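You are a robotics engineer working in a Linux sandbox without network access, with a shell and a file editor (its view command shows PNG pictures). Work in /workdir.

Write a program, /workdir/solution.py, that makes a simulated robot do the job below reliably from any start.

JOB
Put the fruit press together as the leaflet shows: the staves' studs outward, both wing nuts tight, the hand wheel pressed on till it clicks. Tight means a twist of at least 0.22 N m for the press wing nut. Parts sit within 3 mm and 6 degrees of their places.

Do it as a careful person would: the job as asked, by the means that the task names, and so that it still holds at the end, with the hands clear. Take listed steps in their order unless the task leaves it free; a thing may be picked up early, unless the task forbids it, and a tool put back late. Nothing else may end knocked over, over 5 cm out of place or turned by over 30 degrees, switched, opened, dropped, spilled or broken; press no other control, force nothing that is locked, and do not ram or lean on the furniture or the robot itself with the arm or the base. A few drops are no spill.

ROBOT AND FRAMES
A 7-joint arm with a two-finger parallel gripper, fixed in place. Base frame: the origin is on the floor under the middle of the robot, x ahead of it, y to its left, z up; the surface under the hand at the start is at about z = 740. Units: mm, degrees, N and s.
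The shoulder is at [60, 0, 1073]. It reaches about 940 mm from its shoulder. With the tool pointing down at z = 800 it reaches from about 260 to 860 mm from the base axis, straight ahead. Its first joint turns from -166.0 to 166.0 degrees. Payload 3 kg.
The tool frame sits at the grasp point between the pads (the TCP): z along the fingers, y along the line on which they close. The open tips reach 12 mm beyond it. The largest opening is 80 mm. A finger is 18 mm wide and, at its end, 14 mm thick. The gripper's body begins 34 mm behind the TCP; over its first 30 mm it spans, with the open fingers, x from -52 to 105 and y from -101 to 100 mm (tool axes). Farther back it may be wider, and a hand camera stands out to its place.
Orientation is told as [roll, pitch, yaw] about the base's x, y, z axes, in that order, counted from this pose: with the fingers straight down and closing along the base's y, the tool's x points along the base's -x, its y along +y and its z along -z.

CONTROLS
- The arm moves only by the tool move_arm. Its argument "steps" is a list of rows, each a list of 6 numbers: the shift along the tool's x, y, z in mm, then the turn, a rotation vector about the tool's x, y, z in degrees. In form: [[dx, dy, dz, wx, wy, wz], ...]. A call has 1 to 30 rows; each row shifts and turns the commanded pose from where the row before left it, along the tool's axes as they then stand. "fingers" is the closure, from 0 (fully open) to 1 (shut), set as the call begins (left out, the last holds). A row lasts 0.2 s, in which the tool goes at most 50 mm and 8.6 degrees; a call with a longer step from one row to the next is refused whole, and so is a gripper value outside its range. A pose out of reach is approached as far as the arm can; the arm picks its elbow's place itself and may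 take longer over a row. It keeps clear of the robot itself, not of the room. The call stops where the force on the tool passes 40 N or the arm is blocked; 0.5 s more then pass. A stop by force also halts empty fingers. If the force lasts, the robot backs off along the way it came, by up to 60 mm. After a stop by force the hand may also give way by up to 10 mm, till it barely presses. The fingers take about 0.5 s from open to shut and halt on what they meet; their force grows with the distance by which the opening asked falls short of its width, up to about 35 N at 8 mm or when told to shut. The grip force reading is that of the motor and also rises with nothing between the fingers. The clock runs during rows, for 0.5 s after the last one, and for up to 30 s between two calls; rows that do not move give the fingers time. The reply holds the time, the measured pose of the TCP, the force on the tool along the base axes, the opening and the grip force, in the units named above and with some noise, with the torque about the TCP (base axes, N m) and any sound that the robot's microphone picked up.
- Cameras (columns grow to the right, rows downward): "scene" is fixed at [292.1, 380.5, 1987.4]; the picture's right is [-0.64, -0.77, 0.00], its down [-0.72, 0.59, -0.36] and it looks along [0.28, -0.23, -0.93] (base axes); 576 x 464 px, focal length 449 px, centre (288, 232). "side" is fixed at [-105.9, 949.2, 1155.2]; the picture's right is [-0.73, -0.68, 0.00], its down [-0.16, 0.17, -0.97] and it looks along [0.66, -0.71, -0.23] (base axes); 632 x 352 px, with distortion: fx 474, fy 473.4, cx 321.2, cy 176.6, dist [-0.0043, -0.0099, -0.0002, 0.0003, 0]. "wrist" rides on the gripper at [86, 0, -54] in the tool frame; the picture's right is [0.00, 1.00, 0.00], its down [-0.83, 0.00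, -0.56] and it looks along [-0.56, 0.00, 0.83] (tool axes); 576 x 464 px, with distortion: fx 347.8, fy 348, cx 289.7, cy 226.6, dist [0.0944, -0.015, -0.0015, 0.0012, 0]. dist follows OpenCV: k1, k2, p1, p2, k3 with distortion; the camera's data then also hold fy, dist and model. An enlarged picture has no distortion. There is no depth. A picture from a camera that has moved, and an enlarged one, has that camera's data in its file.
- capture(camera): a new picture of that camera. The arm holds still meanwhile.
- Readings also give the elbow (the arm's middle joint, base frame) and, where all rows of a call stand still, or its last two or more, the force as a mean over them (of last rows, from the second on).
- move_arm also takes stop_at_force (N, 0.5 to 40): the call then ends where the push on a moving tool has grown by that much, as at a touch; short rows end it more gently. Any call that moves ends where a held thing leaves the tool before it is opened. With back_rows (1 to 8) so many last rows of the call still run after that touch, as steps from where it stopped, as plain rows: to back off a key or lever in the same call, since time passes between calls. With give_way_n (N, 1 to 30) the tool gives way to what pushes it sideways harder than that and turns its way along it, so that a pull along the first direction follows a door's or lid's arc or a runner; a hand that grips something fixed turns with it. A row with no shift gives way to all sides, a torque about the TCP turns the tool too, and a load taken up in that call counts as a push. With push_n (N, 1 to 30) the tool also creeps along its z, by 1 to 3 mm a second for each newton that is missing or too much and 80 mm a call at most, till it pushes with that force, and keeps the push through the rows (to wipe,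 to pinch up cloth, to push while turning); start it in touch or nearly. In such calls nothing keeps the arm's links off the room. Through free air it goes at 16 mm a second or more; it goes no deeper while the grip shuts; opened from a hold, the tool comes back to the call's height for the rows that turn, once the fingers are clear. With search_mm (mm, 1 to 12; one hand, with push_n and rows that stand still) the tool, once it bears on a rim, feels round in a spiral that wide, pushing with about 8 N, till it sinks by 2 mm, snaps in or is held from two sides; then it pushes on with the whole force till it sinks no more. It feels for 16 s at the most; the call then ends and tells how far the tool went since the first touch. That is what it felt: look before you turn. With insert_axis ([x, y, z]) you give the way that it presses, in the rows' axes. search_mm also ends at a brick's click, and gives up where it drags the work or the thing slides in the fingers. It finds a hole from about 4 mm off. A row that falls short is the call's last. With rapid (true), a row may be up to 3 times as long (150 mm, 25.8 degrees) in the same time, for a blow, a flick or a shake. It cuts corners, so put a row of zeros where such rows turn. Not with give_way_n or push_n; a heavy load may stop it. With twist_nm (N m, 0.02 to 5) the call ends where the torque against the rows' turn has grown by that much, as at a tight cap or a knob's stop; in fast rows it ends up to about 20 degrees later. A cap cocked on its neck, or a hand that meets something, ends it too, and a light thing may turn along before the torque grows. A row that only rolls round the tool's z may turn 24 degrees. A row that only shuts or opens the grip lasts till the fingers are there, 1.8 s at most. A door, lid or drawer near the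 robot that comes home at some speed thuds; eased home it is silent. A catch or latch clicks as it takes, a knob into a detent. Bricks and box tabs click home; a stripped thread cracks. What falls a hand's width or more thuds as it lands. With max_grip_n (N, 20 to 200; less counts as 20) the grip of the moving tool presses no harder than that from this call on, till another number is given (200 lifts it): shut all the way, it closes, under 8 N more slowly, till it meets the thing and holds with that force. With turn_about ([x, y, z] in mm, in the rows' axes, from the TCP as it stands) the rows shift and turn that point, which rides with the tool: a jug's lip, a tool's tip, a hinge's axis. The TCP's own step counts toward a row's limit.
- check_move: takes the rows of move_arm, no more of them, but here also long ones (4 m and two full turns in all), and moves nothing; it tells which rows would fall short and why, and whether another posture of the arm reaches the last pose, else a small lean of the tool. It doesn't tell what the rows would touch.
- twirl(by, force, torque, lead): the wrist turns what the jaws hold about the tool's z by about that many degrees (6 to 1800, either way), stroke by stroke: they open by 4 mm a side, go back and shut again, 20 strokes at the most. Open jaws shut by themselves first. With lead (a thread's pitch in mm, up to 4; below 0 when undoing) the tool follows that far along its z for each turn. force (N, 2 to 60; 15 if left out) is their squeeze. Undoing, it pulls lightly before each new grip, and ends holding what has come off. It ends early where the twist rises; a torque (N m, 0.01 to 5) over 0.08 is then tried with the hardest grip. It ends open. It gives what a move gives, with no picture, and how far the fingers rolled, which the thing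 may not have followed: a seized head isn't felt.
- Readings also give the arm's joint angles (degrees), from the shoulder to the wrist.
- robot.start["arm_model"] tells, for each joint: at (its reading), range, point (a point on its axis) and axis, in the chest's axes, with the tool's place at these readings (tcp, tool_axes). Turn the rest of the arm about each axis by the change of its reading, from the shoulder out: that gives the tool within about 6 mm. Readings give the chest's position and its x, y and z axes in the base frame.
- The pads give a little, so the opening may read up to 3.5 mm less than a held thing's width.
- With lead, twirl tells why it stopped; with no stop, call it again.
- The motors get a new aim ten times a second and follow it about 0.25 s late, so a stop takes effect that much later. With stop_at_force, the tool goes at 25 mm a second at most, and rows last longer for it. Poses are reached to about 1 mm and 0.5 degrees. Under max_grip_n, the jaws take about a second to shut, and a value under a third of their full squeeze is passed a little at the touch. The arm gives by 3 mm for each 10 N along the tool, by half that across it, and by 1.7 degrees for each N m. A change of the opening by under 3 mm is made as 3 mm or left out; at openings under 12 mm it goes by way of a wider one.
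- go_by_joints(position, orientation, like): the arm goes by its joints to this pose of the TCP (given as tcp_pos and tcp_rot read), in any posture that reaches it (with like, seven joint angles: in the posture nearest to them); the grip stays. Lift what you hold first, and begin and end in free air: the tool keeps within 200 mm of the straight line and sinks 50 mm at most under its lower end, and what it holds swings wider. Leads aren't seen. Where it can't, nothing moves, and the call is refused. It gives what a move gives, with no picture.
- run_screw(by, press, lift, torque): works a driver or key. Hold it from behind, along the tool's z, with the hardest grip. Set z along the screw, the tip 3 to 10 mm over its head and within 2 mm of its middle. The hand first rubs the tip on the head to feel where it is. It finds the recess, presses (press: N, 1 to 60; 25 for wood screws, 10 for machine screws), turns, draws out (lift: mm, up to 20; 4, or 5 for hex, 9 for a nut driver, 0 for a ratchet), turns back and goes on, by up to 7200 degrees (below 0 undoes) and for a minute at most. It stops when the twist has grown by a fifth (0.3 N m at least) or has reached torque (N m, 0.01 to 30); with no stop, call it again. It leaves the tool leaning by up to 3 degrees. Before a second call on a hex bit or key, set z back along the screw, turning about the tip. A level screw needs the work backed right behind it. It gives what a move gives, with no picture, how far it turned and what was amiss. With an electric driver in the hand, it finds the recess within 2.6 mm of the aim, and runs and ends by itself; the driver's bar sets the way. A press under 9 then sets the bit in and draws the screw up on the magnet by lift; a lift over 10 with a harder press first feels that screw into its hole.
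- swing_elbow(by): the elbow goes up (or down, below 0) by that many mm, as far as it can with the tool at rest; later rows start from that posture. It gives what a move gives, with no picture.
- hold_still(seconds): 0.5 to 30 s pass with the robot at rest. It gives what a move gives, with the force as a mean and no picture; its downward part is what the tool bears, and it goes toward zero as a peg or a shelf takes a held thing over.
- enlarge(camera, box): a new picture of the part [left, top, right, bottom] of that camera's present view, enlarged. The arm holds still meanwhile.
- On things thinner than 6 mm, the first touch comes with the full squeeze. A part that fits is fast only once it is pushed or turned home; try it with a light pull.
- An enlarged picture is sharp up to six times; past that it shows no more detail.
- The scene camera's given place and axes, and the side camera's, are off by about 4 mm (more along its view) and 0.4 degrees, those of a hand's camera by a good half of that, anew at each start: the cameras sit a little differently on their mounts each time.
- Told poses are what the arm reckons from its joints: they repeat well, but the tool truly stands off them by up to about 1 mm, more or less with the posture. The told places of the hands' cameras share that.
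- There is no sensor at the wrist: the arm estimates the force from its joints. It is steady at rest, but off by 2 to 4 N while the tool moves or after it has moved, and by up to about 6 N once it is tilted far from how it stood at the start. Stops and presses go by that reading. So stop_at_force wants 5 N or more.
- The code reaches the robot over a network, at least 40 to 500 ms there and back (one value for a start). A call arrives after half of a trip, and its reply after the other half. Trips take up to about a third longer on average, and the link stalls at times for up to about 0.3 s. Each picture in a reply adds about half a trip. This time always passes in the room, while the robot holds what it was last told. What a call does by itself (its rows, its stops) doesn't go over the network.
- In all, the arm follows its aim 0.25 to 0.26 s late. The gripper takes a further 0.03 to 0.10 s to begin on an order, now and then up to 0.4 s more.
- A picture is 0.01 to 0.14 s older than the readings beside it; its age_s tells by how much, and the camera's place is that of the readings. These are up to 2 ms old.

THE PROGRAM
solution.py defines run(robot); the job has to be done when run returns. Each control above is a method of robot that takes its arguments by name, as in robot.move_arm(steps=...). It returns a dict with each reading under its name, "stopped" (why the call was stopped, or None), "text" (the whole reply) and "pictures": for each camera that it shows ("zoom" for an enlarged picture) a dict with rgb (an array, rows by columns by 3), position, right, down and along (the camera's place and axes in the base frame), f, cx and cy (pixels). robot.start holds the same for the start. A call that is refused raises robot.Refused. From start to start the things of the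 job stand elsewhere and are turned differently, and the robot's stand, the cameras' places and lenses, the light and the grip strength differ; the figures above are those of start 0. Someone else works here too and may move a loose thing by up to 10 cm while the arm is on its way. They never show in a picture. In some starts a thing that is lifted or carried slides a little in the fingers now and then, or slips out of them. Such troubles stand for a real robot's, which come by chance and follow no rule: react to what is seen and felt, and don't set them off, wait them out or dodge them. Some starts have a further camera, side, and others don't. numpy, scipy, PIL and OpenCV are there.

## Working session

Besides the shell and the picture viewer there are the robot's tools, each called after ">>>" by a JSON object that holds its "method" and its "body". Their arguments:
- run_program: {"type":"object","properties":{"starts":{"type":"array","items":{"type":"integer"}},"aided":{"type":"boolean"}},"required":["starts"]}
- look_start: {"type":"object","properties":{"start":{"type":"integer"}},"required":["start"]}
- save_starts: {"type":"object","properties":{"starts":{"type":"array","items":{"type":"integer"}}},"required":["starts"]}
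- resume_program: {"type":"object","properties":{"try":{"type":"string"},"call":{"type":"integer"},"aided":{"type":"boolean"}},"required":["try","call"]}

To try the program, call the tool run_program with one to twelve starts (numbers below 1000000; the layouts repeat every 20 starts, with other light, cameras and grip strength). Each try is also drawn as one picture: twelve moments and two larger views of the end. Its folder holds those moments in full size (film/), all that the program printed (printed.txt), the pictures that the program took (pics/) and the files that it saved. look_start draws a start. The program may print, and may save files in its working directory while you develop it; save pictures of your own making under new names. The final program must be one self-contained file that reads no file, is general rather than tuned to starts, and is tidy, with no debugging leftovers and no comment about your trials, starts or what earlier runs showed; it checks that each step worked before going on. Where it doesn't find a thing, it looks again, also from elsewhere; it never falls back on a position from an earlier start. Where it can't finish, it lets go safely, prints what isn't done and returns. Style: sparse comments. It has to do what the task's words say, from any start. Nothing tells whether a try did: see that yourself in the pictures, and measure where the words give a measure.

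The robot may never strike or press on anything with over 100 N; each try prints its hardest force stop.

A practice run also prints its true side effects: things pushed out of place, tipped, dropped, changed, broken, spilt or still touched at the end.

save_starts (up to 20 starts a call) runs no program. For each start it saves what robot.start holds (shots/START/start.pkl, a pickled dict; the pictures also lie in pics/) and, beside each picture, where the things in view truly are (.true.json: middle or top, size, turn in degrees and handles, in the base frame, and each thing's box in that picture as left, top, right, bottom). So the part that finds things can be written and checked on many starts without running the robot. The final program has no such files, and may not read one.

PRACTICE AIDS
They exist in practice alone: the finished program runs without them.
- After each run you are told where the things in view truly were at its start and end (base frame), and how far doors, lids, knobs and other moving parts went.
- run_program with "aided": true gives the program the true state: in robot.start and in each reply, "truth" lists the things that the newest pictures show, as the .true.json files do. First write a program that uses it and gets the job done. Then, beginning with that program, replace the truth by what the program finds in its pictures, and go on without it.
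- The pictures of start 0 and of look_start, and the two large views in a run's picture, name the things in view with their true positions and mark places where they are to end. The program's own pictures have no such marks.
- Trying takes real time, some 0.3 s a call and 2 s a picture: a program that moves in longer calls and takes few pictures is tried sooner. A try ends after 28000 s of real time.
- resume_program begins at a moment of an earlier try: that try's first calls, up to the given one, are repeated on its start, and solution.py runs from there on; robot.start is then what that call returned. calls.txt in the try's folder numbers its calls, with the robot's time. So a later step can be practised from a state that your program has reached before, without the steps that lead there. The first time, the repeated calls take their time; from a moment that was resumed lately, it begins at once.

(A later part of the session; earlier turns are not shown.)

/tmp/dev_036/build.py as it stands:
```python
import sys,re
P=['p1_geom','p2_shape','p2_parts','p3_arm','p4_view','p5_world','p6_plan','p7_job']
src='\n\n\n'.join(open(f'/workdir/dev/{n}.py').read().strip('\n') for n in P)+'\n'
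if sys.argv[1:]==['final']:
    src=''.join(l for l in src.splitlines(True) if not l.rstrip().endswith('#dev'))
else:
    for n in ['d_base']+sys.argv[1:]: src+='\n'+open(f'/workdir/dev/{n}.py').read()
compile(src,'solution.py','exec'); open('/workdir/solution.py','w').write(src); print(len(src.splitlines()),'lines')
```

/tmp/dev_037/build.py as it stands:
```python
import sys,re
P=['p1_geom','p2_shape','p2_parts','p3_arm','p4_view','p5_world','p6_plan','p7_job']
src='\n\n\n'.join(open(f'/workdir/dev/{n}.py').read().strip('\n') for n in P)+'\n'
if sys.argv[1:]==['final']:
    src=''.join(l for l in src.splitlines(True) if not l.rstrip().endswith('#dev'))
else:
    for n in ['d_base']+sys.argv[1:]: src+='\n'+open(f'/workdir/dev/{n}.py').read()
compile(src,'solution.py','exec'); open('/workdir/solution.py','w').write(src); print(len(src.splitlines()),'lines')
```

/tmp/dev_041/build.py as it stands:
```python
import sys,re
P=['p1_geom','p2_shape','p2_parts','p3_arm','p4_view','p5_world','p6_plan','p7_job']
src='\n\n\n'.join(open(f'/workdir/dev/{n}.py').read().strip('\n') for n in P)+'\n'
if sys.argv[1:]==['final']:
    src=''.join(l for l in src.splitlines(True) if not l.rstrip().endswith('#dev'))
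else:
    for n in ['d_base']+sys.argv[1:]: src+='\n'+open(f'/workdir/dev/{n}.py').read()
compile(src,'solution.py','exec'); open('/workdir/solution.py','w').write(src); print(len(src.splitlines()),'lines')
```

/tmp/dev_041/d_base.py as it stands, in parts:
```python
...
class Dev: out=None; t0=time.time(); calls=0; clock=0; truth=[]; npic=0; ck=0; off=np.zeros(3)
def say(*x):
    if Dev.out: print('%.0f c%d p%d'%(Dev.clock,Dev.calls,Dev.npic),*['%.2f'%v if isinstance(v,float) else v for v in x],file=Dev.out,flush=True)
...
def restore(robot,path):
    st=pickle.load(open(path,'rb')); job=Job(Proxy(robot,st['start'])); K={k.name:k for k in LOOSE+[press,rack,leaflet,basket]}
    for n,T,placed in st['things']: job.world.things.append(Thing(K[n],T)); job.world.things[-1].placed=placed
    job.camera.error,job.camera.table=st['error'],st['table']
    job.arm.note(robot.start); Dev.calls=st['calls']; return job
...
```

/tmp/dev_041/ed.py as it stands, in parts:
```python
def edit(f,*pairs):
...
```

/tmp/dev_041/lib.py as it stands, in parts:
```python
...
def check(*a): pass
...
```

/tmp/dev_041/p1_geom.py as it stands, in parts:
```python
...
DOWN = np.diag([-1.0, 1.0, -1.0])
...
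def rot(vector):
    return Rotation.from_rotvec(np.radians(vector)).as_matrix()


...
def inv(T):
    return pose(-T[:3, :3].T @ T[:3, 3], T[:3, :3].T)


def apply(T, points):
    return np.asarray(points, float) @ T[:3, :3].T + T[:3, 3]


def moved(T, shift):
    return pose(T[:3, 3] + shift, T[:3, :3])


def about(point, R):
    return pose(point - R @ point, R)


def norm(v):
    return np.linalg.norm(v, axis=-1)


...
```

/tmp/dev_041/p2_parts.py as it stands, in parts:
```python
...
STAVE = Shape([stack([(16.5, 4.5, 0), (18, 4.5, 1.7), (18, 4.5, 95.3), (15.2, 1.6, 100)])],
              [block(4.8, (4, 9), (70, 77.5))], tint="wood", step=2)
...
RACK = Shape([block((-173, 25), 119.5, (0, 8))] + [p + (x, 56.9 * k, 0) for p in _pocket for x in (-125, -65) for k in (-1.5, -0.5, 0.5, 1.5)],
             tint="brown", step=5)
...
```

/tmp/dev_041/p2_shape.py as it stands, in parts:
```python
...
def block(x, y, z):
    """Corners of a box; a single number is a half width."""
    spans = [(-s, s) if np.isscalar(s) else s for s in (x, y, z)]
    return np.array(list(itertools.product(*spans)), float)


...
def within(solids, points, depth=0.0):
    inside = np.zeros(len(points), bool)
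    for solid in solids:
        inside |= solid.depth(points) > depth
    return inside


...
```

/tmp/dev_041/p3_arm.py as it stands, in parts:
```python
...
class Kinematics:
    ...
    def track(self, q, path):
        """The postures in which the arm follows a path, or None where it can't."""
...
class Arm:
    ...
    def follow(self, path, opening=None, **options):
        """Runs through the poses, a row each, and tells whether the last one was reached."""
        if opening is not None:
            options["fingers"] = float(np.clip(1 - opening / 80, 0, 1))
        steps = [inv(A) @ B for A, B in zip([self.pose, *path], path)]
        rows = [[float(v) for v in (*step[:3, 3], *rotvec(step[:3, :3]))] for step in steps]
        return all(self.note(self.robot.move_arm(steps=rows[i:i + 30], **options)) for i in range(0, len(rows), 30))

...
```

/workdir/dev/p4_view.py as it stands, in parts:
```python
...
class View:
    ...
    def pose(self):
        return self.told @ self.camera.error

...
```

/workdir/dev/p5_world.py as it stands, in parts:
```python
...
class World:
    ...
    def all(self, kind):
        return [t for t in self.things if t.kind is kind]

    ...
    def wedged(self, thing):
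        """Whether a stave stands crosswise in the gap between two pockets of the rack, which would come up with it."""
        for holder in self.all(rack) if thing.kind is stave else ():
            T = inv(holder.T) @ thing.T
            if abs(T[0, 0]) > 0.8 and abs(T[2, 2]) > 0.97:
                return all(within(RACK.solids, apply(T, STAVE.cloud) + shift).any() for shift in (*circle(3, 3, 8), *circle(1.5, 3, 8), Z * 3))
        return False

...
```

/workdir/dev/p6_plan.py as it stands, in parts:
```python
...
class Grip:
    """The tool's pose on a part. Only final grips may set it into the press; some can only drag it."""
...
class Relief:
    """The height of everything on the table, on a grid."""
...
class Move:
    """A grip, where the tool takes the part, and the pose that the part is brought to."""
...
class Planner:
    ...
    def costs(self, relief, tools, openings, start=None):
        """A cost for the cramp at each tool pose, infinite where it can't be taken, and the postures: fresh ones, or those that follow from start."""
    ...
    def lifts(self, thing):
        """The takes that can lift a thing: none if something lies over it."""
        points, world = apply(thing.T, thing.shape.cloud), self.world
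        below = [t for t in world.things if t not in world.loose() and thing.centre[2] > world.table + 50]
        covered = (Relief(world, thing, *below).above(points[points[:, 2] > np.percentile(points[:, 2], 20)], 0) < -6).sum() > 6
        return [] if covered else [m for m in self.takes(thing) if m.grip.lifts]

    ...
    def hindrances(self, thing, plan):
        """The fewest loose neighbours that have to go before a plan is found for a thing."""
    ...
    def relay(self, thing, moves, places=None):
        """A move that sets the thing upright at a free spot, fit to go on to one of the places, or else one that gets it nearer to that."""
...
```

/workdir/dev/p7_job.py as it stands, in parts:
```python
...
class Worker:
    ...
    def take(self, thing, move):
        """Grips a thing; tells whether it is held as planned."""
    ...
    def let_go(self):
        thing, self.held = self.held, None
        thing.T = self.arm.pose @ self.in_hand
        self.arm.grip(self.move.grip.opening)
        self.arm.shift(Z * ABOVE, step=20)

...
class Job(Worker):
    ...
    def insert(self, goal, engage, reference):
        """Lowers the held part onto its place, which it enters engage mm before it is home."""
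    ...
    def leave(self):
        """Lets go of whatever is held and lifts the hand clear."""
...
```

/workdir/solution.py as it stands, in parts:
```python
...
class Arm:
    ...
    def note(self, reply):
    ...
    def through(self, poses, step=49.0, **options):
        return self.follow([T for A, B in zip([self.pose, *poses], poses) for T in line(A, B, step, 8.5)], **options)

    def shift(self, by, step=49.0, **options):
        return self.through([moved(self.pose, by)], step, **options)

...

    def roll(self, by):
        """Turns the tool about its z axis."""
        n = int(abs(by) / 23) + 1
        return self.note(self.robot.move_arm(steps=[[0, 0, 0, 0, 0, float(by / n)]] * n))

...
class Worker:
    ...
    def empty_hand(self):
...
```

```bash
cd /workdir; cut -c1-230 runs/050_start34/log.txt | grep -v home | sed 's/\.0,/,/g; s/\.0\]/]/g'
```

```text
521 c188 p1 refit stave 0.74 [-1.  -0.9  0.1] 0.15
521 c188 p1 orient [91.  48.5  7.6 74.2] 0.5
530 c192 p1 lower 0.62 [-0.5 -0.2  1.4] False
531 c194 p2 shut open 8.60 F [-0.5 -0.2  1.5] M [0.08, -0.03, 0.18] [620.  441.1 838.3] [([610, 438, 799], 0, 0.0), ([715, 435, 810], 0, -90.0)] 
537 c196 p3 turn 1 open 8.60 F [ 0.1 -0.7 11.7] M [-0.07, 0.15, 0.08] [622.3 441.7 837.2] [([611, 439, 798], 1, 0.0), ([716, 435, 810], 0, -90.0)] 
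555 c200 p4 turn 4 open 8.60 F [-3.5  0.2 29. ] M [-0.28, 0.04, -0.04] [626.1 442.2 833.1] [([613, 439, 798], 3, 0.0), ([716, 435, 810], 0, -90.0)] 
572 c204 p5 turn 7 open 8.60 F [-4.3  3.4 31.9] M [-0.09, 0.08, -0.08] [630.7 441.7 831.8] [([616, 439, 799], 5, 0.0), ([717, 435, 810], 0, -90.0)] 
589 c208 p6 turn 10 open 8.60 F [-6.   4.8 28.3] M [-0.02, 0.03, -0.02] [635.8 441.  830.5] [([620, 438, 799], 7, -1.0), ([718, 434, 810], 0, -90.0)] 
607 c212 p7 turn 13 open 8.60 F [-4.1  2.5 24.5] M [-0.03, 0.13, -0.05] [640.4 440.7 829.5] [([623, 438, 800], 10, 0.0), ([719, 433, 810], 0, -90.0)] 
624 c216 p8 turn 16 open 8.60 F [-3.7 -0.6 20.3] M [-0.01, 0.06, -0.04] [644.9 440.5 828.8] [([625, 438, 800], 13, 0.0), ([720, 433, 810], 0, -90.0)] 
641 c220 p9 turn 19 open 8.60 F [-2.7 -1.3 16.2] M [-0.16, 0.09, 0.01] [649.1 440.9 827.8] [([628, 438, 800], 16, 0.0), ([720, 433, 810], 0, -91.0)] 
658 c224 p10 turn 22 open 8.60 F [-2.2  0.6 11. ] M [-0.13, -0.01, -0.11] [653.3 441.1 827. ] [([631, 438, 800], 18, 0.0), ([721, 433, 810], 0, -91.0)] 
676 c228 p11 turn 25 open 8.60 F [-1.2  1.   6.2] M [-0.31, 0.05, -0.12] [658.5 441.  826. ] [([635, 438, 800], 21, -1.0), ([723, 433, 810], 0, -91.0)] 
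693 c232 p12 turn 28 open 8.60 F [-0.9  1.7  7.1] M [-0.27, 0.01, -0.08] [662.5 441.1 824.6] [([638, 438, 800], 23, -1.0), ([725, 433, 810], 0, -91.0)] 
710 c236 p13 turn 31 open 8.60 F [-2.  -0.9 10.2] M [-0.09, 0.07, -0.15] [666.6 441.2 823.3] [([641, 439, 800], 26, 0.0), ([728, 433, 811], 2, -91.0)] 
719 c239 p14 opened open 20.70 F [-0.1 -0.1  0.7] M [-0.2, -0.01, 0.03] [668.1 441.  822.6] [([642, 438, 800], 27, -1.0), ([729, 433, 811], 4, -91.0)] 
720 c241 p15 up open 20.70 F [-0.3 -0.8  1. ] M [-0.01, 0.08, -0.09] [668.5 439.9 860.8] [([642, 438, 800], 27, -1.0), ([725, 432, 811], 1, -91.0)] 
720 c241 p15 END 780.56 cpu 3.26 MB 127
```

```bash
cd /workdir; cat dev/ed.py; cat dev/p1_geom.py | sed -n 1,92p | grep -n "^def \|^[A-Z]" | head -40; grep -n "def within" -A8 dev/p2_shape.py; grep -n "def circle" -A4 dev/p2_shape.py dev/p1_geom.py
```

```text
def edit(f,*pairs):
    p=f'/workdir/dev/{f}.py'; s=open(p).read()
    for a,b in pairs:
        if isinstance(a,tuple):
            i=s.index(a[0]); a=s[i:s.index(a[1],i) if a[1] else None]
        assert a in s,a
        s=s.replace(a,b)
    open(p,'w').write(s)
11:X, Y, Z = np.eye(3)
12:DOWN = np.diag([-1.0, 1.0, -1.0])
17:def rot(vector):
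21:def rotvec(R):
25:def pose(p=(0, 0, 0), R=np.eye(3)):
31:def turn(vector):
35:def flat(x, y, z, yaw):
39:def inv(T):
43:def apply(T, points):
47:def moved(T, shift):
51:def about(point, R):
55:def norm(v):
59:def unit(v):
63:def heading(v):
67:def toward(angle):
71:def wrap(angle, period=360.0):
75:def angle_between(a, b):
79:def align(a, b):
84:def gap(A, B):
88:def line(A, B, step=40.0, swing=8.0):
36:def within(solids, points, depth=0.0):
37-    inside = np.zeros(len(points), bool)
38-    for solid in solids:
39-        inside |= solid.depth(points) > depth
40-    return inside
41-
42-
43-class Solid:
44-    def __init__(self, corners):
dev/p2_shape.py:11:def circle(r, z, n=24, at=(0, 0)):
dev/p2_shape.py-12-    a = np.arange(n) * 2 * np.pi / n
dev/p2_shape.py-13-    return np.column_stack([at[0] + r * np.cos(a), at[1] + r * np.sin(a), np.full(n, float(z))])
dev/p2_shape.py-14-
dev/p2_shape.py-15-
```

```bash
cd /workdir; cp -r dev /tmp/dev_042; python3 - <<'E'
import sys; sys.path.insert(0,'dev')
from ed import edit
edit('p5_world',("if abs(T[0, 0]) > 0.8 and abs(T[2, 2]) > 0.97:","if abs(T[1, 1]) > 0.95 and abs(T[2, 2]) > 0.7:"))
edit('p6_plan',
('''    """A grip, where the tool takes the part, and the pose that the part is brought to."""

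    def __init__(self, grip, tool, q, cost, goal=None):
        self.grip, self.tool, self.q, self.cost = grip, tool, q, cost
        self.goal, self.goal_q = goal, None
''','''    """A grip, where the tool takes the part, and the pose that the part is brought to or the way that it is led."""

    def __init__(self, grip, tool, q, cost, goal=None, way=()):
        self.grip, self.tool, self.q, self.cost = grip, tool, q, cost
        self.goal, self.goal_q, self.way = goal, None, way
'''),
('''    def bring(self, thing''','''    def tipping(self, thing):
        """A move that tips a wedged stave out of its gap over its free edge, degree by degree."""
        def caught(T, points):
            return within(RACK.solids[1:], apply(inv(self.world.all(rack)[0].T) @ T, points))

        cloud, edge = STAVE.cloud, block((18,), (-4.5, 4.5), range(45))
        frames = [thing.T @ about(Z * 50, rot(flip)) for flip in (Z * 0, X * 180, Y * 180, Z * 180)]
        way, spare = [min((T for T in frames if T[2, 2] > 0), key=lambda T: cloud[caught(T, cloud), 0].sum())], 9
        while spare and way[-1][2, 2] > 0.5:
            pivot = X * 18 + Z * edge[caught(way[-1], edge), 2].max(initial=0)
            way.append(way[-1] @ about(pivot, rot(Y)))
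            spare -= not caught(way[-1], cloud[cloud[:, 0] < 12]).any()
        relief, moves = Relief(self.world, thing), []
        for lean, yaw in itertools.product((20, 30, 40), (0, 180)):
            tools = np.array(way) @ pose((10, 0, 88), rot(Y * -lean) @ rot(Z * yaw) @ DOWN)
            cost, q = self.costs(relief, tools - pose(Z * 12, 0) * (1, 1, 1, 1), [20] * len(tools))
            if np.isfinite(cost).all() and self.kin.track(q[0], tools[::3]) is not None:
                moves.append(Move(Grip(inv(thing.T) @ tools[0], 9, 0, False, False), tools[0], q[0], cost.mean(), way=tools @ inv(tools[0])))
        return min(moves, key=lambda m: m.cost, default=None)

    def bring(self, thing'''),
("self.costs(relief, tools - pose(Z * 12, 0) * (1, 1, 1, 1), [20] * len(tools))","self.costs(relief, pose(Z * -10) @ tools, [20] * len(tools))"))
edit('p7_job',
('''    def free_up(self''','''    def tip(self, thing, move):
        """Eases a wedged stave out, pressing on it so that the rack stays where it is."""
        arm = self.arm
        thing.trail.append(thing.centre)
        say("TIP", thing.centre, "%.1f" % move.cost, len(move.way), move.tool[:3, 2], move.tool[:3, 0]) #dev
        if self.take(thing, move):
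            start, sink = arm.pose, 4
            for tilt in move.way:
                if not arm.follow([moved(tilt @ start, Z * -sink)] * 25):
                    break
                sink = min(sink + np.clip((18 - arm.force[2]) / 6, -1, 1), 16)
                say("tip", sink, arm.force, arm.pose[:3, 3]) #dev
            self.let_go()
        thing.views, thing.known = [], False

    def free_up(self'''),
('''                return True
            if move := planner.relay(thing, planner.lifts(thing), places):''','''                return True
            if self.world.wedged(thing) and len(thing.trail) < 4:
                if move := planner.tipping(thing):
                    self.tip(thing, move)
                if move or depth and self.free_up(planner.hindrances(thing, planner.tipping), None, depth - 1):
                    return True
            if move := planner.relay(thing, planner.lifts(thing), places):'''))
E
grep -n "def block" -A5 dev/p2_shape.py; cat > dev/d_w.py <<'E'

def main(robot):
    job=Dev.job=restore(robot,'/workdir/runs/042_start34/ck184.pkl'); job.upset=False
    w,arm=job.world,job.arm
    for k in range(8):
        stuck=min(w.all(stave),key=lambda t:norm(t.centre-(630,439,799)))
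        if norm(stuck.centre-(630,439,799))>100: break
        say('round',stuck.centre,stuck.T[:3,2],w.wedged(stuck)); 
        if not job.free_up([stuck]): say('nothing to try'); break
        check(stuck)
    job.leave()
E
python3 dev/build.py d_w
```

```text
5:def block(x, y, z):
6-    """Corners of a box; a single number is a half width."""
7-    spans = [(-s, s) if np.isscalar(s) else s for s in (x, y, z)]
8-    return np.array(list(itertools.product(*spans)), float)
9-
10-
2011 lines
```

>>> {"method": "resume_program", "body": {"try": "042_start34", "call": 184, "aided": true}}

```text
start 34: the program ran to its end; ended at 825 s after 84 calls; force stops 0; side effects: none; picture: runs/051_start34/film.png
truly, at the start (base frame, mm): stave ring middle [376.0, -140.0, 751.0], turned -18.0 degrees; basket stave middle [432.0, 309.0, 746.0], turned 57.0 degrees; basket stave middle [681.0, 278.0, 766.0], turned -21.0 degrees; basket stave middle [473.0, 452.0, 746.0], turned -66.0 degrees; basket stave middle [532.0, -20.0, 746.0], turned 4.0 degrees; basket stave middle [816.0, 437.0, 746.0], turned 31.0 degrees; basket stave middle [610.0, 439.0, 799.0], turned 0.0 degrees; basket stave middle [441.0, 73.0, 746.0], turned -14.0 degrees; basket stave middle [530.0, 110.0, 746.0], turned 151.0 degrees; basket hoop middle [768.0, -144.0, 749.0], turned 149.0 degrees; press yoke middle [896.0, 170.0, 789.0], turned -105.0 degrees; post sleeve middle [715.0, 435.0, 810.0], turned -90.0 degrees; post sleeve middle [715.0, 335.0, 810.0], turned -90.0 degrees; press wing nut middle [620.0, -156.0, 749.0], turned -116.0 degrees; press wing nut middle [467.0, -286.0, 749.0], turned 5.0 degrees; hand wheel middle [702.0, -383.0, 755.0], turned 86.0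 degrees
truly, at the end (base frame, mm): stave ring middle [690.0, 100.0, 791.0], turned 0.0 degrees; basket stave middle [432.0, 309.0, 746.0], turned 57.0 degrees; basket stave middle [737.0, 237.0, 755.0], turned -1.0 degrees; basket stave middle [458.0, 447.0, 746.0], turned -78.0 degrees; basket stave middle [532.0, -20.0, 746.0], turned 4.0 degrees; basket stave middle [366.0, 620.0, 790.0], turned 180.0 degrees; basket stave middle [609.0, 482.0, 806.0], turned 20.0 degrees; basket stave middle [441.0, 73.0, 746.0], turned -14.0 degrees; basket stave middle [530.0, 110.0, 746.0], turned 151.0 degrees; basket hoop middle [768.0, -144.0, 749.0], turned 149.0 degrees; press yoke middle [896.0, 170.0, 789.0], turned -105.0 degrees; post sleeve middle [540.0, -403.0, 802.0], turned -135.0 degrees; post sleeve middle [391.0, -455.0, 802.0], turned -98.0 degrees; press wing nut middle [620.0, -156.0, 749.0], turned -116.0 degrees; press wing nut middle [467.0, -286.0, 749.0], turned 5.0 degrees; hand wheel middle [702.0, -383.0, 755.0], turned 86.0 degrees
EXC r>
    return all(self.note(self.robot.move_arm(steps=rows[i:i + 30], **options)) for i in range(0, len(rows), 30))
               ~~~~~~~~~^^^^^^^^^^^^^^^^^^^^^^^^^^^^^^^^^^^^^^^^^^^^^^^^^^^^^^
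  File "solution.py", line 395, in note
    raise Slip("a part slipped")
<run_path>.Slip: a part slipped
```

```bash
cd /workdir; cut -c1-200 runs/051_start34/log.txt | grep -v "home\|orient" | awk '!/ tip /||(++n%4==1)' | head -70
```

```text
0 c184 p0 round [610.7 439.9 799.5] [-0. -0.  1.] True
521 c188 p1 refit stave 0.74 [-1.  -1.1 -0. ] 0.24
526 c190 p2 refit sleeve 0.73 [ 0.1  0.3 -1. ] 1.52
526 c190 p2 MOVE sleeve [716.3 435.5 810.3] cost 10.5 w 22 G [  0.   0. 117.] [ 0.  0. -1.] z [ 0.  0. -1.] -> [ 541.4 -405.2  740. ] [0. 0. 1.]
529 c193 p3 refit sleeve 0.77 [-0.4 -0.3 -0.2] 0.39
529 c193 p3    truth sleeve err [ 0.8 -0.   0.7] tilt 0.8/0 yaw -92.8
532 c195 p3 down [-0.2  0.  -0.2] [-1.   0.7  0.6] False
534 c196 p3 gripped 21.40 22 36.00 [-0.5  0.6  0.3]
541 c202 p4 in hand sleeve 0.74 [ 0.  -0.4  0.4] [ 0.2  0.  -0.1]  74 71 65 57 71 72 67
541 c202 p4    truth sleeve err [-0.3 -0.9 -0.5] tilt 0.5/1 yaw -90.9
544 c204 p4 lower 2.18 [-1.   1.3  4.2] False
547 c206 p4    truth stave err [-0.4 -0.3  0.6] tilt 0.7/0 yaw 0.2
547 c206 p4 round [609.6 438.7 799.6] [-0. -0.  1.] True
547 c206 p4 TIP [609.6 438.7 799.6] 0.0 43 [ 0.5  0.  -0.9] [-0.9  0.  -0.5]
556 c209 p5 refit stave 0.75 [ 0.1 -0.   0.1] 0.91
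556 c209 p5    truth stave err [-0.4 -0.4  0.4] tilt 0.1/0 yaw 0.1
560 c211 p5 down [-0.1 -0.1  0. ] [-0.4 -0.1  1.5] False
561 c212 p5 gripped 8.60 9 35.90 [-0.5  0.4  1.3]
567 c213 p5 tip 5.00 [-0.6 -0.9  7.6] [619.8 441.  837.1]
590 c217 p5 tip 2.98 [-4.9 -1.8 28.7] [625.6 442.  835.9]
612 c221 p5 tip -0.48 [-3.2  4.4 20.8] [631.3 441.3 835.1]
635 c225 p5 tip 2.80 [-0.1 -0.9  8.9] [638.7 439.8 834.7]
658 c229 p5 tip 4.60 [-1.7 -2.7 20.4] [644.  441.6 833.9]
680 c233 p5 tip 0.98 [ 1.   4.3 22.6] [649.5 441.3 832.5]
703 c237 p5 tip 2.13 [-1.2  3.7 12.6] [655.4 440.7 830.8]
726 c241 p5 tip 4.07 [-0.1  1.7 18. ] [662.2 440.7 828.3]
748 c245 p5 tip 3.13 [ 6.5  1.8 19. ] [666.4 440.8 825.1]
771 c249 p5 tip 5.00 [ 3.  -0.3 13.3] [670.5 441.4 821.9]
794 c253 p5 tip 8.78 [ 3.9  0.9 12. ] [675.1 441.1 816.7]
808 c257 p5    truth stave err [34.2 -0.5 -7.1] tilt 42.2/0 yaw 0.7
808 c257 p5 round [644.2 438.5 791.9] [0.7 0.  0.7] True
811 c260 p6 rack 0.19 0.57 [ 7.1 -2.  -0. ] 0.25
811 c260 p6 refit stave 0.73 [-7.7  5.8  2.8] 179.98
811 c260 p6 MOVE stave [645.4 435.7 799.7] cost 8.8 w 9 G [11.8  0.  90.2] [-0.5  0.  -0.9] z [-0.2  0.  -1. ] -> [ 489.1 -180.2  740. ] [0. 0. 1.]
816 c263 p7 refit stave 0.80 [-1.   2.4 -0.3] 1.06
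816 c263 p7    truth stave err [-1.9 -0.1  6.5] tilt 42.4/42 yaw 0.6
819 c265 p7 down [1.4 0.4 0.1] [-0.8  0.   0.7] False
820 c266 p7 gripped 8.20 9 35.60 [-1.2  0.2  0.9]
825 c268 p7    TEXT move_arm heard: thud, thud / stopped in row 12: the held thing left the tool; the commanded pose is now the measured one
825 c268 p7 EXC Traceback (most recent call last):
  File "solution.py", line 1996, in run
    try: main(robot)
         ~~~~^^^^^^^
  File "solution.py", line 2009, in main
    if not job.free_up([stuck]): say('nothing to try'); break
           ~~~~~~~~~~~^^^^^^^^^
  File "solution.py", line 1679, in free_up
    if self.carry(thing, move, 20):
       ~~~~~~~~~~^^^^^^^^^^^^^^^^^
  File "solution.py", line 1592, in carry
    self.go(moved(move.goal @ move.grip.G, Z * height), move.goal_q)
    ~~~~~~~^^^^^^^^^^^^^^^^^^^^^^^^^^^^^^^^^^^^^^^^^^^^^^^^^^^^^^^^^
  File "solution.py", line 1393, in go
    there = arm.through(up + across if by_rows else up) and by_rows and arm.kin.strays(arm.q, q_top) < 12
            ~~~~~~~~~~~^^^^^^^^^^^^^^^^^^^^^^^^^^^^^^^^
  File "solution.py", line 408, in through
    return self.follow([T for A, B in zip([self.pose, *poses], poses) for T in line(A, B, step, 8.5)], **options)
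           ~~~~~~~~~~~^^^^^^^^^^^^^^^^^^^^^^^^^^^^^^^^^^^^^^^^^^^^^^^^^^^^^^^^^^^^^^^^^^^^^^^^^^^^^^^^^^^^^^^^^^^
  File "solution.py", line 405, in follow
    return all(self.note(self.robot.move_arm(steps=rows[i:i + 30], **options)) for i in range(0, len(rows), 30))
  File "solution.py", line 405, in <genexpr>
    return all(self.note(self.robot.move_arm(steps=rows[i:i + 30], **options)) for i in range(0, len(rows), 30))
               ~~~~~~~~~^^^^^^^^^^^^^^^^^^^^^^^^^^^^^^^^^^^^^^^^^^^^^^^^^^^^^^
  File "solution.py", line 395, in note
    raise Slip("a part slipped")
<run_path>.Slip: a part slipped

825 c268 p7 END 1527.85 cpu 9.51 MB 151
```

```bash
cd /workdir; python3 - <<'E'
import sys; sys.path.insert(0,'dev')
from ed import edit
edit('p6_plan',
(('''        """A move that tips a wedged''','''        relief, moves = Relief(self.world, thing), []'''),
'''        """A move that tips a wedged stave over the free corner of its foot, degree by degree, as far as the pockets allow."""
        def caught(T):
            return STAVE.cloud[within(RACK.solids[1:], apply(inv(self.world.all(rack)[0].T) @ T, STAVE.cloud)), 0]

        frames = [thing.T @ about(Z * 50, rot(flip)) for flip in (Z * 0, X * 180, Y * 180, Z * 180)]
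        way = [min((T for T in frames if T[2, 2] > 0), key=lambda T: caught(T).sum())]
        while way[-1][2, 2] > 0.8 and not (caught(way[-1]) > 16).any():
            way.append(way[-1] @ about(X * 18, rot(Y)))
'''))
edit('p7_job',
(('''    def tip(self''','''    def free_up(self'''),
'''    def unwedge(self, thing, move):
        """Tips a wedged stave, slowly and pressing on it so that the rack stays put; then lifts it a little till the rack sinks off it."""
        arm = self.arm
        thing.trail.append(thing.centre)
        say("TIP", thing.centre, "%.1f" % move.cost, len(move.way), move.tool[:3, 2], move.tool[:3, 0]) #dev
        if self.take(thing, move):
            start, sink = arm.pose, 4
            for tilt in move.way:
                arm.follow([moved(tilt @ start, Z * -sink)] * 25)
                sink = min(sink + np.clip((18 - arm.force[2]) / 9, -1, 1), 16)
                say("tip", sink, arm.force, arm.pose[:3, 3]) #dev
            tipped = arm.pose
            arm.shift((tipped @ self.in_hand)[:3, 2] * 14, 2)
            load = arm.weigh(3)
            if any(arm.weigh(10) < load - 1.5 for _ in range(45)):
                arm.shift(Z * 15, 5)
                return self.empty_hand()
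            arm.through([moved(tipped, Z * 4)], 2, stop_at_force=8)
            self.let_go()
        thing.views, thing.known = [], False

'''),
("self.tip(thing, move)","self.unwedge(thing, move)"))
edit('p3_arm',('''    def roll(self, by):''','''    def weigh(self, seconds):
        """What the tool bears, as a mean while it stands still."""
        self.note(self.robot.hold_still(seconds=seconds))
        say("weigh", self.force, self.reply["wrist_torque"], self.pose[:3, 3]); peek(self) #dev
        return -self.force[2]

    def roll(self, by):'''))
E
cat >> dev/d_base.py <<'E'
def peek(arm): pass
E
cat > dev/d_w.py <<'E'

def peek(arm):
    Dev.n=getattr(Dev,'n',0)+1
    if Dev.n%4==1:
        arm.robot.capture(camera='wrist'); say('peek',[(t['centre'],t['tilt']) for t in Dev.truth if norm(np.array(t['centre'])-(640,450,800))<110])
def main(robot):
    job=Dev.job=restore(robot,'/workdir/runs/042_start34/ck184.pkl'); job.upset=False
    w,arm=job.world,job.arm
    for k in range(8):
        stuck=min(w.all(stave),key=lambda t:norm(t.centre-(630,439,799)))
        if norm(stuck.centre-(630,439,799))>100: break
        say('round',stuck.centre,stuck.T[:3,2],w.wedged(stuck)); 
        if not job.free_up([stuck]): say('nothing to try'); break
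        check(stuck)
        if stuck.trail: break
    job.leave()
E
python3 dev/build.py d_w; grep -n "def unwedge" -A26 solution.py | head -5
```

```text
2026 lines
1655:    def unwedge(self, thing, move):
1656-        """Tips a wedged stave, slowly and pressing on it so that the rack stays put; then lifts it a little till the rack sinks off it."""
1657-        arm = self.arm
1658-        thing.trail.append(thing.centre)
1659-        say("TIP", thing.centre, "%.1f" % move.cost, len(move.way), move.tool[:3, 2], move.tool[:3, 0]) #dev
```

>>> {"method": "resume_program", "body": {"try": "042_start34", "call": 184, "aided": true}}

```text
start 34: the program ran to its end; ended at 1209 s after 105 calls; force stops 0; side effects: none; picture: runs/052_start34/film.png
truly, at the start (base frame, mm): stave ring middle [376.0, -140.0, 751.0], turned -18.0 degrees; basket stave middle [432.0, 309.0, 746.0], turned 57.0 degrees; basket stave middle [681.0, 278.0, 766.0], turned -21.0 degrees; basket stave middle [473.0, 452.0, 746.0], turned -66.0 degrees; basket stave middle [532.0, -20.0, 746.0], turned 4.0 degrees; basket stave middle [816.0, 437.0, 746.0], turned 31.0 degrees; basket stave middle [610.0, 439.0, 799.0], turned 0.0 degrees; basket stave middle [441.0, 73.0, 746.0], turned -14.0 degrees; basket stave middle [530.0, 110.0, 746.0], turned 151.0 degrees; basket hoop middle [768.0, -144.0, 749.0], turned 149.0 degrees; press yoke middle [896.0, 170.0, 789.0], turned -105.0 degrees; post sleeve middle [715.0, 435.0, 810.0], turned -90.0 degrees; post sleeve middle [715.0, 335.0, 810.0], turned -90.0 degrees; press wing nut middle [620.0, -156.0, 749.0], turned -116.0 degrees; press wing nut middle [467.0, -286.0, 749.0], turned 5.0 degrees; hand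 wheel middle [702.0, -383.0, 755.0], turned 86.0 degrees
truly, at the end (base frame, mm): stave ring middle [690.0, 100.0, 791.0], turned 0.0 degrees; basket stave middle [432.0, 309.0, 746.0], turned 57.0 degrees; basket stave middle [697.0, 280.0, 758.0], turned -22.0 degrees; basket stave middle [473.0, 452.0, 746.0], turned -66.0 degrees; basket stave middle [532.0, -20.0, 746.0], turned 4.0 degrees; basket stave middle [366.0, 620.0, 790.0], turned 180.0 degrees; basket stave middle [640.0, 439.0, 801.0], turned 1.0 degrees; basket stave middle [441.0, 73.0, 746.0], turned -14.0 degrees; basket stave middle [530.0, 110.0, 746.0], turned 151.0 degrees; basket hoop middle [768.0, -144.0, 749.0], turned 149.0 degrees; press yoke middle [896.0, 170.0, 789.0], turned -105.0 degrees; post sleeve middle [725.0, 436.0, 810.0], turned -89.0 degrees; post sleeve middle [391.0, -455.0, 802.0], turned -98.0 degrees; press wing nut middle [620.0, -156.0, 749.0], turned -116.0 degrees; press wing nut middle [467.0, -286.0, 749.0], turned 5.0 degrees; hand wheel middle [702.0, -383.0, 755.0], turned 86.0 degrees
```

```bash
cd /workdir; cut -c1-170 runs/052_start34/log.txt | grep -v "home\|orient" | awk '(!/ tip /||(++n%4==1)) && (!/ weigh /||(++m%2==1))' | head -70
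```

```text
0 c184 p0 round [610.7 439.9 799.5] [-0. -0.  1.] True
521 c188 p1 refit stave 0.74 [-1.  -0.8 -0. ] 0.18
521 c188 p1 TIP [609.6 439.  799.5] 0.1 32 [ 0.5  0.  -0.9] [ 0.9 -0.   0.5]
527 c191 p2 rack 0.50 0.46 [ 1.3  0.1 -0. ] 0.40
527 c191 p2 refit stave 0.65 [ 0.2 -0.2  0.1] 2.45
527 c191 p2    truth stave err [-0.2  0.  -0.6] tilt 0.6/0 yaw 0.2
531 c193 p2 down [-0.3  0.2  0.3] [-0.2  0.   0.3] False
532 c194 p2 gripped 8.60 9 36.40 [-0.1 -0.1  0.6]
538 c195 p2 tip 5.00 [-0.4 -1.3  7. ] [619.9 441.9 836.3]
561 c199 p2 tip 3.26 [-5.5 -2.3 29.5] [625.4 442.7 834.8]
583 c203 p2 tip 0.28 [-5.8  5.2 20.8] [631.5 442.  833.9]
606 c207 p2 tip 3.03 [-3.2  1.5  8.4] [638.5 440.8 833.7]
629 c211 p2 tip 4.91 [-3.2 -2.4 18.5] [644.4 442.1 832.8]
651 c215 p2 tip 2.19 [-1.8  0.2 26.7] [650.3 442.4 831.5]
674 c219 p2 tip 1.08 [-1.3  3.3 16.6] [655.  442.1 829.6]
697 c223 p2 tip 3.24 [-1.6  2.2 13. ] [661.8 441.8 827.5]
720 c228 p2 weigh [-1.4  0.   0.6] [0.12, -0.24, 0.06] [672.3 440.8 826. ]
720 c229 p3 peek [([647.0, 438.0, 800.0], 27), ([731.0, 434.0, 810.0], 0)]
741 c231 p3 weigh [-1.   0.1  0.6] [0.1, -0.2, 0.04] [672.3 440.8 826.2]
763 c233 p3 weigh [-0.9  0.   0.4] [0.09, -0.17, 0.06] [672.3 440.8 826.4]
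763 c234 p4 peek [([647.0, 437.0, 801.0], 27), ([731.0, 434.0, 810.0], 0)]
784 c236 p4 weigh [-0.9  0.1  0.5] [0.09, -0.16, 0.06] [672.2 440.7 826.5]
806 c238 p4 weigh [-0.9 -0.2  0.5] [0.08, -0.15, 0.07] [672.2 440.7 826.5]
806 c239 p5 peek [([647.0, 437.0, 801.0], 27), ([731.0, 434.0, 810.0], 0)]
827 c241 p5 weigh [-0.9 -0.2  0.6] [0.07, -0.14, 0.08] [672.2 440.7 826.6]
849 c243 p5 weigh [-1.1 -0.1  0.5] [0.07, -0.14, 0.08] [672.2 440.6 826.6]
849 c244 p6 peek [([647.0, 437.0, 801.0], 27), ([731.0, 434.0, 810.0], 0)]
870 c246 p6 weigh [-1.  -0.2  0.5] [0.08, -0.13, 0.08] [672.2 440.6 826.6]
892 c248 p6 weigh [-1.2 -0.3  0.6] [0.11, -0.16, 0.09] [672.2 440.6 826.6]
892 c249 p7 peek [([647.0, 437.0, 801.0], 27), ([731.0, 434.0, 810.0], 0)]
913 c251 p7 weigh [-1.2 -0.3  0.7] [0.11, -0.16, 0.08] [672.2 440.6 826.6]
935 c253 p7 weigh [-1.1 -0.3  0.5] [0.1, -0.16, 0.1] [672.2 440.6 826.7]
935 c254 p8 peek [([647.0, 437.0, 801.0], 27), ([731.0, 434.0, 810.0], 0)]
956 c256 p8 weigh [-1.2 -0.5  0.5] [0.09, -0.17, 0.1] [672.2 440.6 826.7]
978 c258 p8 weigh [-1.2 -0.2  0.5] [0.11, -0.17, 0.08] [672.2 440.6 826.7]
978 c259 p9 peek [([647.0, 437.0, 801.0], 27), ([731.0, 434.0, 810.0], 0)]
999 c261 p9 weigh [-1.  -0.3  0.6] [0.12, -0.16, 0.08] [672.2 440.6 826.7]
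1021 c263 p9 weigh [-1.  -0.5  0.8] [0.13, -0.15, 0.08] [672.2 440.6 826.7]
1021 c264 p10 peek [([647.0, 437.0, 801.0], 27), ([731.0, 434.0, 810.0], 0)]
1042 c266 p10 weigh [-1.  -0.3  0.7] [0.12, -0.14, 0.08] [672.2 440.6 826.7]
1064 c268 p10 weigh [-0.7 -0.4  0.9] [0.11, -0.11, 0.09] [672.2 440.6 826.7]
1064 c269 p11 peek [([647.0, 437.0, 801.0], 27), ([731.0, 434.0, 810.0], 0)]
1085 c271 p11 weigh [-0.9 -0.4  0.8] [0.13, -0.14, 0.08] [672.2 440.6 826.7]
1107 c273 p11 weigh [-0.9 -0.2  0.8] [0.1, -0.12, 0.09] [672.2 440.6 826.7]
1107 c274 p12 peek [([647.0, 437.0, 801.0], 27), ([731.0, 434.0, 810.0], 0)]
1128 c276 p12 weigh [-0.9 -0.1  0.7] [0.09, -0.13, 0.08] [672.2 440.6 826.7]
1150 c278 p12 weigh [-0.9 -0.3  0.8] [0.11, -0.12, 0.09] [672.2 440.6 826.7]
1150 c279 p13 peek [([647.0, 437.0, 801.0], 27), ([731.0, 434.0, 810.0], 0)]
1171 c281 p13 weigh [-0.9 -0.2  0.9] [0.12, -0.13, 0.09] [672.2 440.6 826.7]
1192 c283 p13 weigh [-1.  -0.2  1.1] [0.1, -0.15, 0.11] [672.2 440.6 826.7]
1192 c284 p14 peek [([647.0, 437.0, 801.0], 27), ([731.0, 434.0, 810.0], 0)]
1208 c288 p14    truth stave err [-8.6  2.8 -0.2] tilt 31.1/27 yaw 0.4
1209 c289 p14 END 2743.99 cpu 4.46 MB 128
```

```bash
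cd /workdir; python3 - <<'E'
import sys; sys.path.insert(0,'dev')
from ed import edit
edit('p6_plan',("way=tools @ inv(tools[0])","way=[B @ inv(A) for A, B in zip(tools, tools[1:])]"))
edit('p7_job',
(('''            start, sink = arm.pose, 4''','''            load = arm.weigh(3)'''),
'''            for tilt in move.way:
                arm.follow([moved(tilt @ arm.pose, Z * np.clip((arm.force[2] - 20) / 5, -3, 3))] * 25)
                say("tip", arm.force, arm.pose[:3, 3]) #dev
            tipped = arm.pose
            for _ in range(2):
                arm.through([moved(tipped, (tipped @ self.in_hand)[:3, 2] * 14)], 2)
'''))
E
python3 dev/build.py d_w; grep -n "def unwedge" -A26 solution.py
```

```text
2025 lines
1655:    def unwedge(self, thing, move):
1656-        """Tips a wedged stave, slowly and pressing on it so that the rack stays put; then lifts it a little till the rack sinks off it."""
1657-        arm = self.arm
1658-        thing.trail.append(thing.centre)
1659-        say("TIP", thing.centre, "%.1f" % move.cost, len(move.way), move.tool[:3, 2], move.tool[:3, 0]) #dev
1660-        if self.take(thing, move):
1661-            for tilt in move.way:
1662-                arm.follow([moved(tilt @ arm.pose, Z * np.clip((arm.force[2] - 20) / 5, -3, 3))] * 25)
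1663-                say("tip", arm.force, arm.pose[:3, 3]) #dev
1664-            tipped = arm.pose
1665-            for _ in range(2):
1666-                arm.through([moved(tipped, (tipped @ self.in_hand)[:3, 2] * 14)], 2)
1667-            load = arm.weigh(3)
1668-            if any(arm.weigh(10) < load - 1.5 for _ in range(45)):
1669-                arm.shift(Z * 15, 5)
1670-                return self.empty_hand()
1671-            arm.through([moved(tipped, Z * 4)], 2, stop_at_force=8)
1672-            self.let_go()
1673-        thing.views, thing.known = [], False
1674-
1675-    def free_up(self, things, places=None, depth=2):
1676-        """Does one thing that makes one of the things easier to take; tells whether there was anything to try."""
1677-        planner = self.planner
1678-        for thing in things:
1679-            if not thing.known and not self.inspect(thing):
1680-                return True
1681-            if self.world.wedged(thing) and len(thing.trail) < 4:
```

>>> {"method": "resume_program", "body": {"try": "042_start34", "call": 184, "aided": true}}

```text
start 34: the program ran to its end; ended at 1208 s after 105 calls; force stops 0; side effects: none; picture: runs/053_start34/film.png
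truly, at the start (base frame, mm): stave ring middle [376.0, -140.0, 751.0], turned -18.0 degrees; basket stave middle [432.0, 309.0, 746.0], turned 57.0 degrees; basket stave middle [681.0, 278.0, 766.0], turned -21.0 degrees; basket stave middle [473.0, 452.0, 746.0], turned -66.0 degrees; basket stave middle [532.0, -20.0, 746.0], turned 4.0 degrees; basket stave middle [816.0, 437.0, 746.0], turned 31.0 degrees; basket stave middle [610.0, 439.0, 799.0], turned 0.0 degrees; basket stave middle [441.0, 73.0, 746.0], turned -14.0 degrees; basket stave middle [530.0, 110.0, 746.0], turned 151.0 degrees; basket hoop middle [768.0, -144.0, 749.0], turned 149.0 degrees; press yoke middle [896.0, 170.0, 789.0], turned -105.0 degrees; post sleeve middle [715.0, 435.0, 810.0], turned -90.0 degrees; post sleeve middle [715.0, 335.0, 810.0], turned -90.0 degrees; press wing nut middle [620.0, -156.0, 749.0], turned -116.0 degrees; press wing nut middle [467.0, -286.0, 749.0], turned 5.0 degrees; hand wheel middle [702.0, -383.0, 755.0], turned 86.0 degrees
truly, at the end (base frame, mm): stave ring middle [690.0, 100.0, 791.0], turned 0.0 degrees; basket stave middle [432.0, 309.0, 746.0], turned 57.0 degrees; basket stave middle [708.0, 285.0, 758.0], turned -24.0 degrees; basket stave middle [473.0, 452.0, 746.0], turned -66.0 degrees; basket stave middle [532.0, -20.0, 746.0], turned 4.0 degrees; basket stave middle [366.0, 620.0, 790.0], turned 180.0 degrees; basket stave middle [645.0, 440.0, 807.0], turned 0.0 degrees; basket stave middle [441.0, 73.0, 746.0], turned -14.0 degrees; basket stave middle [530.0, 110.0, 746.0], turned 151.0 degrees; basket hoop middle [768.0, -144.0, 749.0], turned 149.0 degrees; press yoke middle [896.0, 170.0, 789.0], turned -105.0 degrees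; post sleeve middle [735.0, 436.0, 810.0], turned -90.0 degrees; post sleeve middle [391.0, -455.0, 802.0], turned -98.0 degrees; press wing nut middle [620.0, -156.0, 749.0], turned -116.0 degrees; press wing nut middle [467.0, -286.0, 749.0], turned 5.0 degrees; hand wheel middle [702.0, -383.0, 755.0], turned 86.0 degrees
```

```bash
cd /workdir; cut -c1-170 runs/053_start34/log.txt | grep -v "home\|orient" | awk '(!/ tip /||(++n%5==1)) && (!/ weigh /||(++m%3==1))' | head -60
```

```text
0 c184 p0 round [610.7 439.9 799.5] [-0. -0.  1.] True
522 c188 p1 refit stave 0.74 [-1.1 -0.8  0.1] 0.17
522 c188 p1 TIP [609.6 439.  799.6] 0.1 31 [ 0.5  0.  -0.9] [ 0.9 -0.   0.5]
528 c191 p2 refit stave 0.65 [ 0.8 -0.3 -0.4] 1.77
528 c191 p2    truth stave err [-0.2 -0.1 -0.6] tilt 0.8/0 yaw 0.2
532 c193 p2 down [0.5 0.4 0.3] [-0.9  1.1  0.2] False
533 c194 p2 gripped 8.60 9 36.40 [-0.7  1.   0.2]
539 c195 p2 tip [-0.5  2.1  4.6] [622.1 442.3 836.1]
567 c200 p2 tip [-4.6 -0.7 16.6] [629.3 443.1 835.2]
596 c205 p2 tip [-4.3 -0.3 18.4] [636.9 443.9 834.6]
624 c210 p2 tip [-2.9  0.8 19.5] [644.7 443.9 833.2]
652 c215 p2 tip [-1.4  1.1 20.3] [652.7 443.9 831.4]
681 c220 p2 tip [-0.4  1.2 19.1] [660.  443.9 827.8]
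709 c225 p2 tip [ 1.8  3.4 19.1] [667.2 443.5 823.2]
718 c228 p2 weigh [0.1 1.  0.9] [-0.03, -0.01, -0.13] [674.3 443.5 835.8]
718 c229 p3 peek [([646.0, 440.0, 811.0], 31), ([732.0, 437.0, 812.0], 5)]
750 c232 p3 weigh [0.1 0.9 0.7] [-0.04, 0.0, -0.16] [674.3 443.5 835.8]
761 c234 p4 peek [([646.0, 440.0, 811.0], 31), ([732.0, 437.0, 812.0], 4)]
782 c236 p4 weigh [0.  0.7 0.7] [-0.04, -0.01, -0.16] [674.3 443.5 835.8]
804 c239 p5 peek [([648.0, 440.0, 809.0], 26), ([735.0, 436.0, 811.0], 2)]
815 c240 p5 weigh [-0.4  1.2 -0.3] [-0.16, -0.09, -0.14] [674.3 443.3 835.8]
847 c243 p5 weigh [-0.3  0.1  0.4] [-0.02, -0.04, 0.09] [674.  443.2 836.5]
847 c244 p6 peek [([650.0, 440.0, 807.0], 20), ([739.0, 435.0, 810.0], 0)]
879 c247 p6 weigh [-0.1  0.9  0.8] [-0.06, -0.17, -0.31] [674.1 443.3 836.6]
890 c249 p7 peek [([648.0, 440.0, 807.0], 20), ([737.0, 435.0, 810.0], 0)]
911 c251 p7 weigh [-0.3  0.5  0.9] [-0.06, -0.18, -0.25] [674.1 443.3 836.6]
933 c254 p8 peek [([648.0, 440.0, 807.0], 20), ([737.0, 436.0, 810.0], 0)]
944 c255 p8 weigh [-0.4  0.6  0.8] [-0.08, -0.2, -0.23] [674.1 443.3 836.6]
976 c258 p8 weigh [-0.5  0.5  0.9] [-0.07, -0.2, -0.23] [674.1 443.3 836.6]
976 c259 p9 peek [([648.0, 440.0, 807.0], 20), ([737.0, 436.0, 810.0], 0)]
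1008 c262 p9 weigh [-0.3  0.4  1. ] [-0.04, -0.19, -0.19] [674.1 443.2 836.6]
1018 c264 p10 peek [([647.0, 440.0, 807.0], 20), ([736.0, 436.0, 810.0], 0)]
1040 c266 p10 weigh [-0.2  0.4  1. ] [-0.03, -0.18, -0.18] [674.  443.2 836.6]
1061 c269 p11 peek [([647.0, 440.0, 807.0], 20), ([736.0, 436.0, 810.0], 0)]
1072 c270 p11 weigh [0.  0.3 1. ] [-0.03, -0.14, -0.18] [674.1 443.2 836.6]
1104 c273 p11 weigh [-0.1  0.4  0.9] [-0.05, -0.17, -0.16] [674.1 443.3 836.6]
1104 c274 p12 peek [([647.0, 440.0, 807.0], 20), ([736.0, 436.0, 810.0], 0)]
1137 c277 p12 weigh [-0.2  0.5  1.1] [-0.05, -0.16, -0.16] [674.1 443.3 836.6]
1147 c279 p13 peek [([647.0, 440.0, 807.0], 20), ([736.0, 436.0, 810.0], 0)]
1169 c281 p13 weigh [0.  0.6 1.2] [-0.06, -0.15, -0.16] [674.1 443.3 836.6]
1190 c284 p14 peek [([646.0, 440.0, 807.0], 20), ([735.0, 436.0, 810.0], 0)]
1201 c285 p14 weigh [-0.2  0.6  1.3] [-0.04, -0.18, -0.16] [674.1 443.3 836.6]
1206 c288 p14    truth stave err [-1.6  0.7  2.4] tilt 30.7/20 yaw 0.3
1208 c289 p14 END 2506.56 cpu 4.93 MB 128
```

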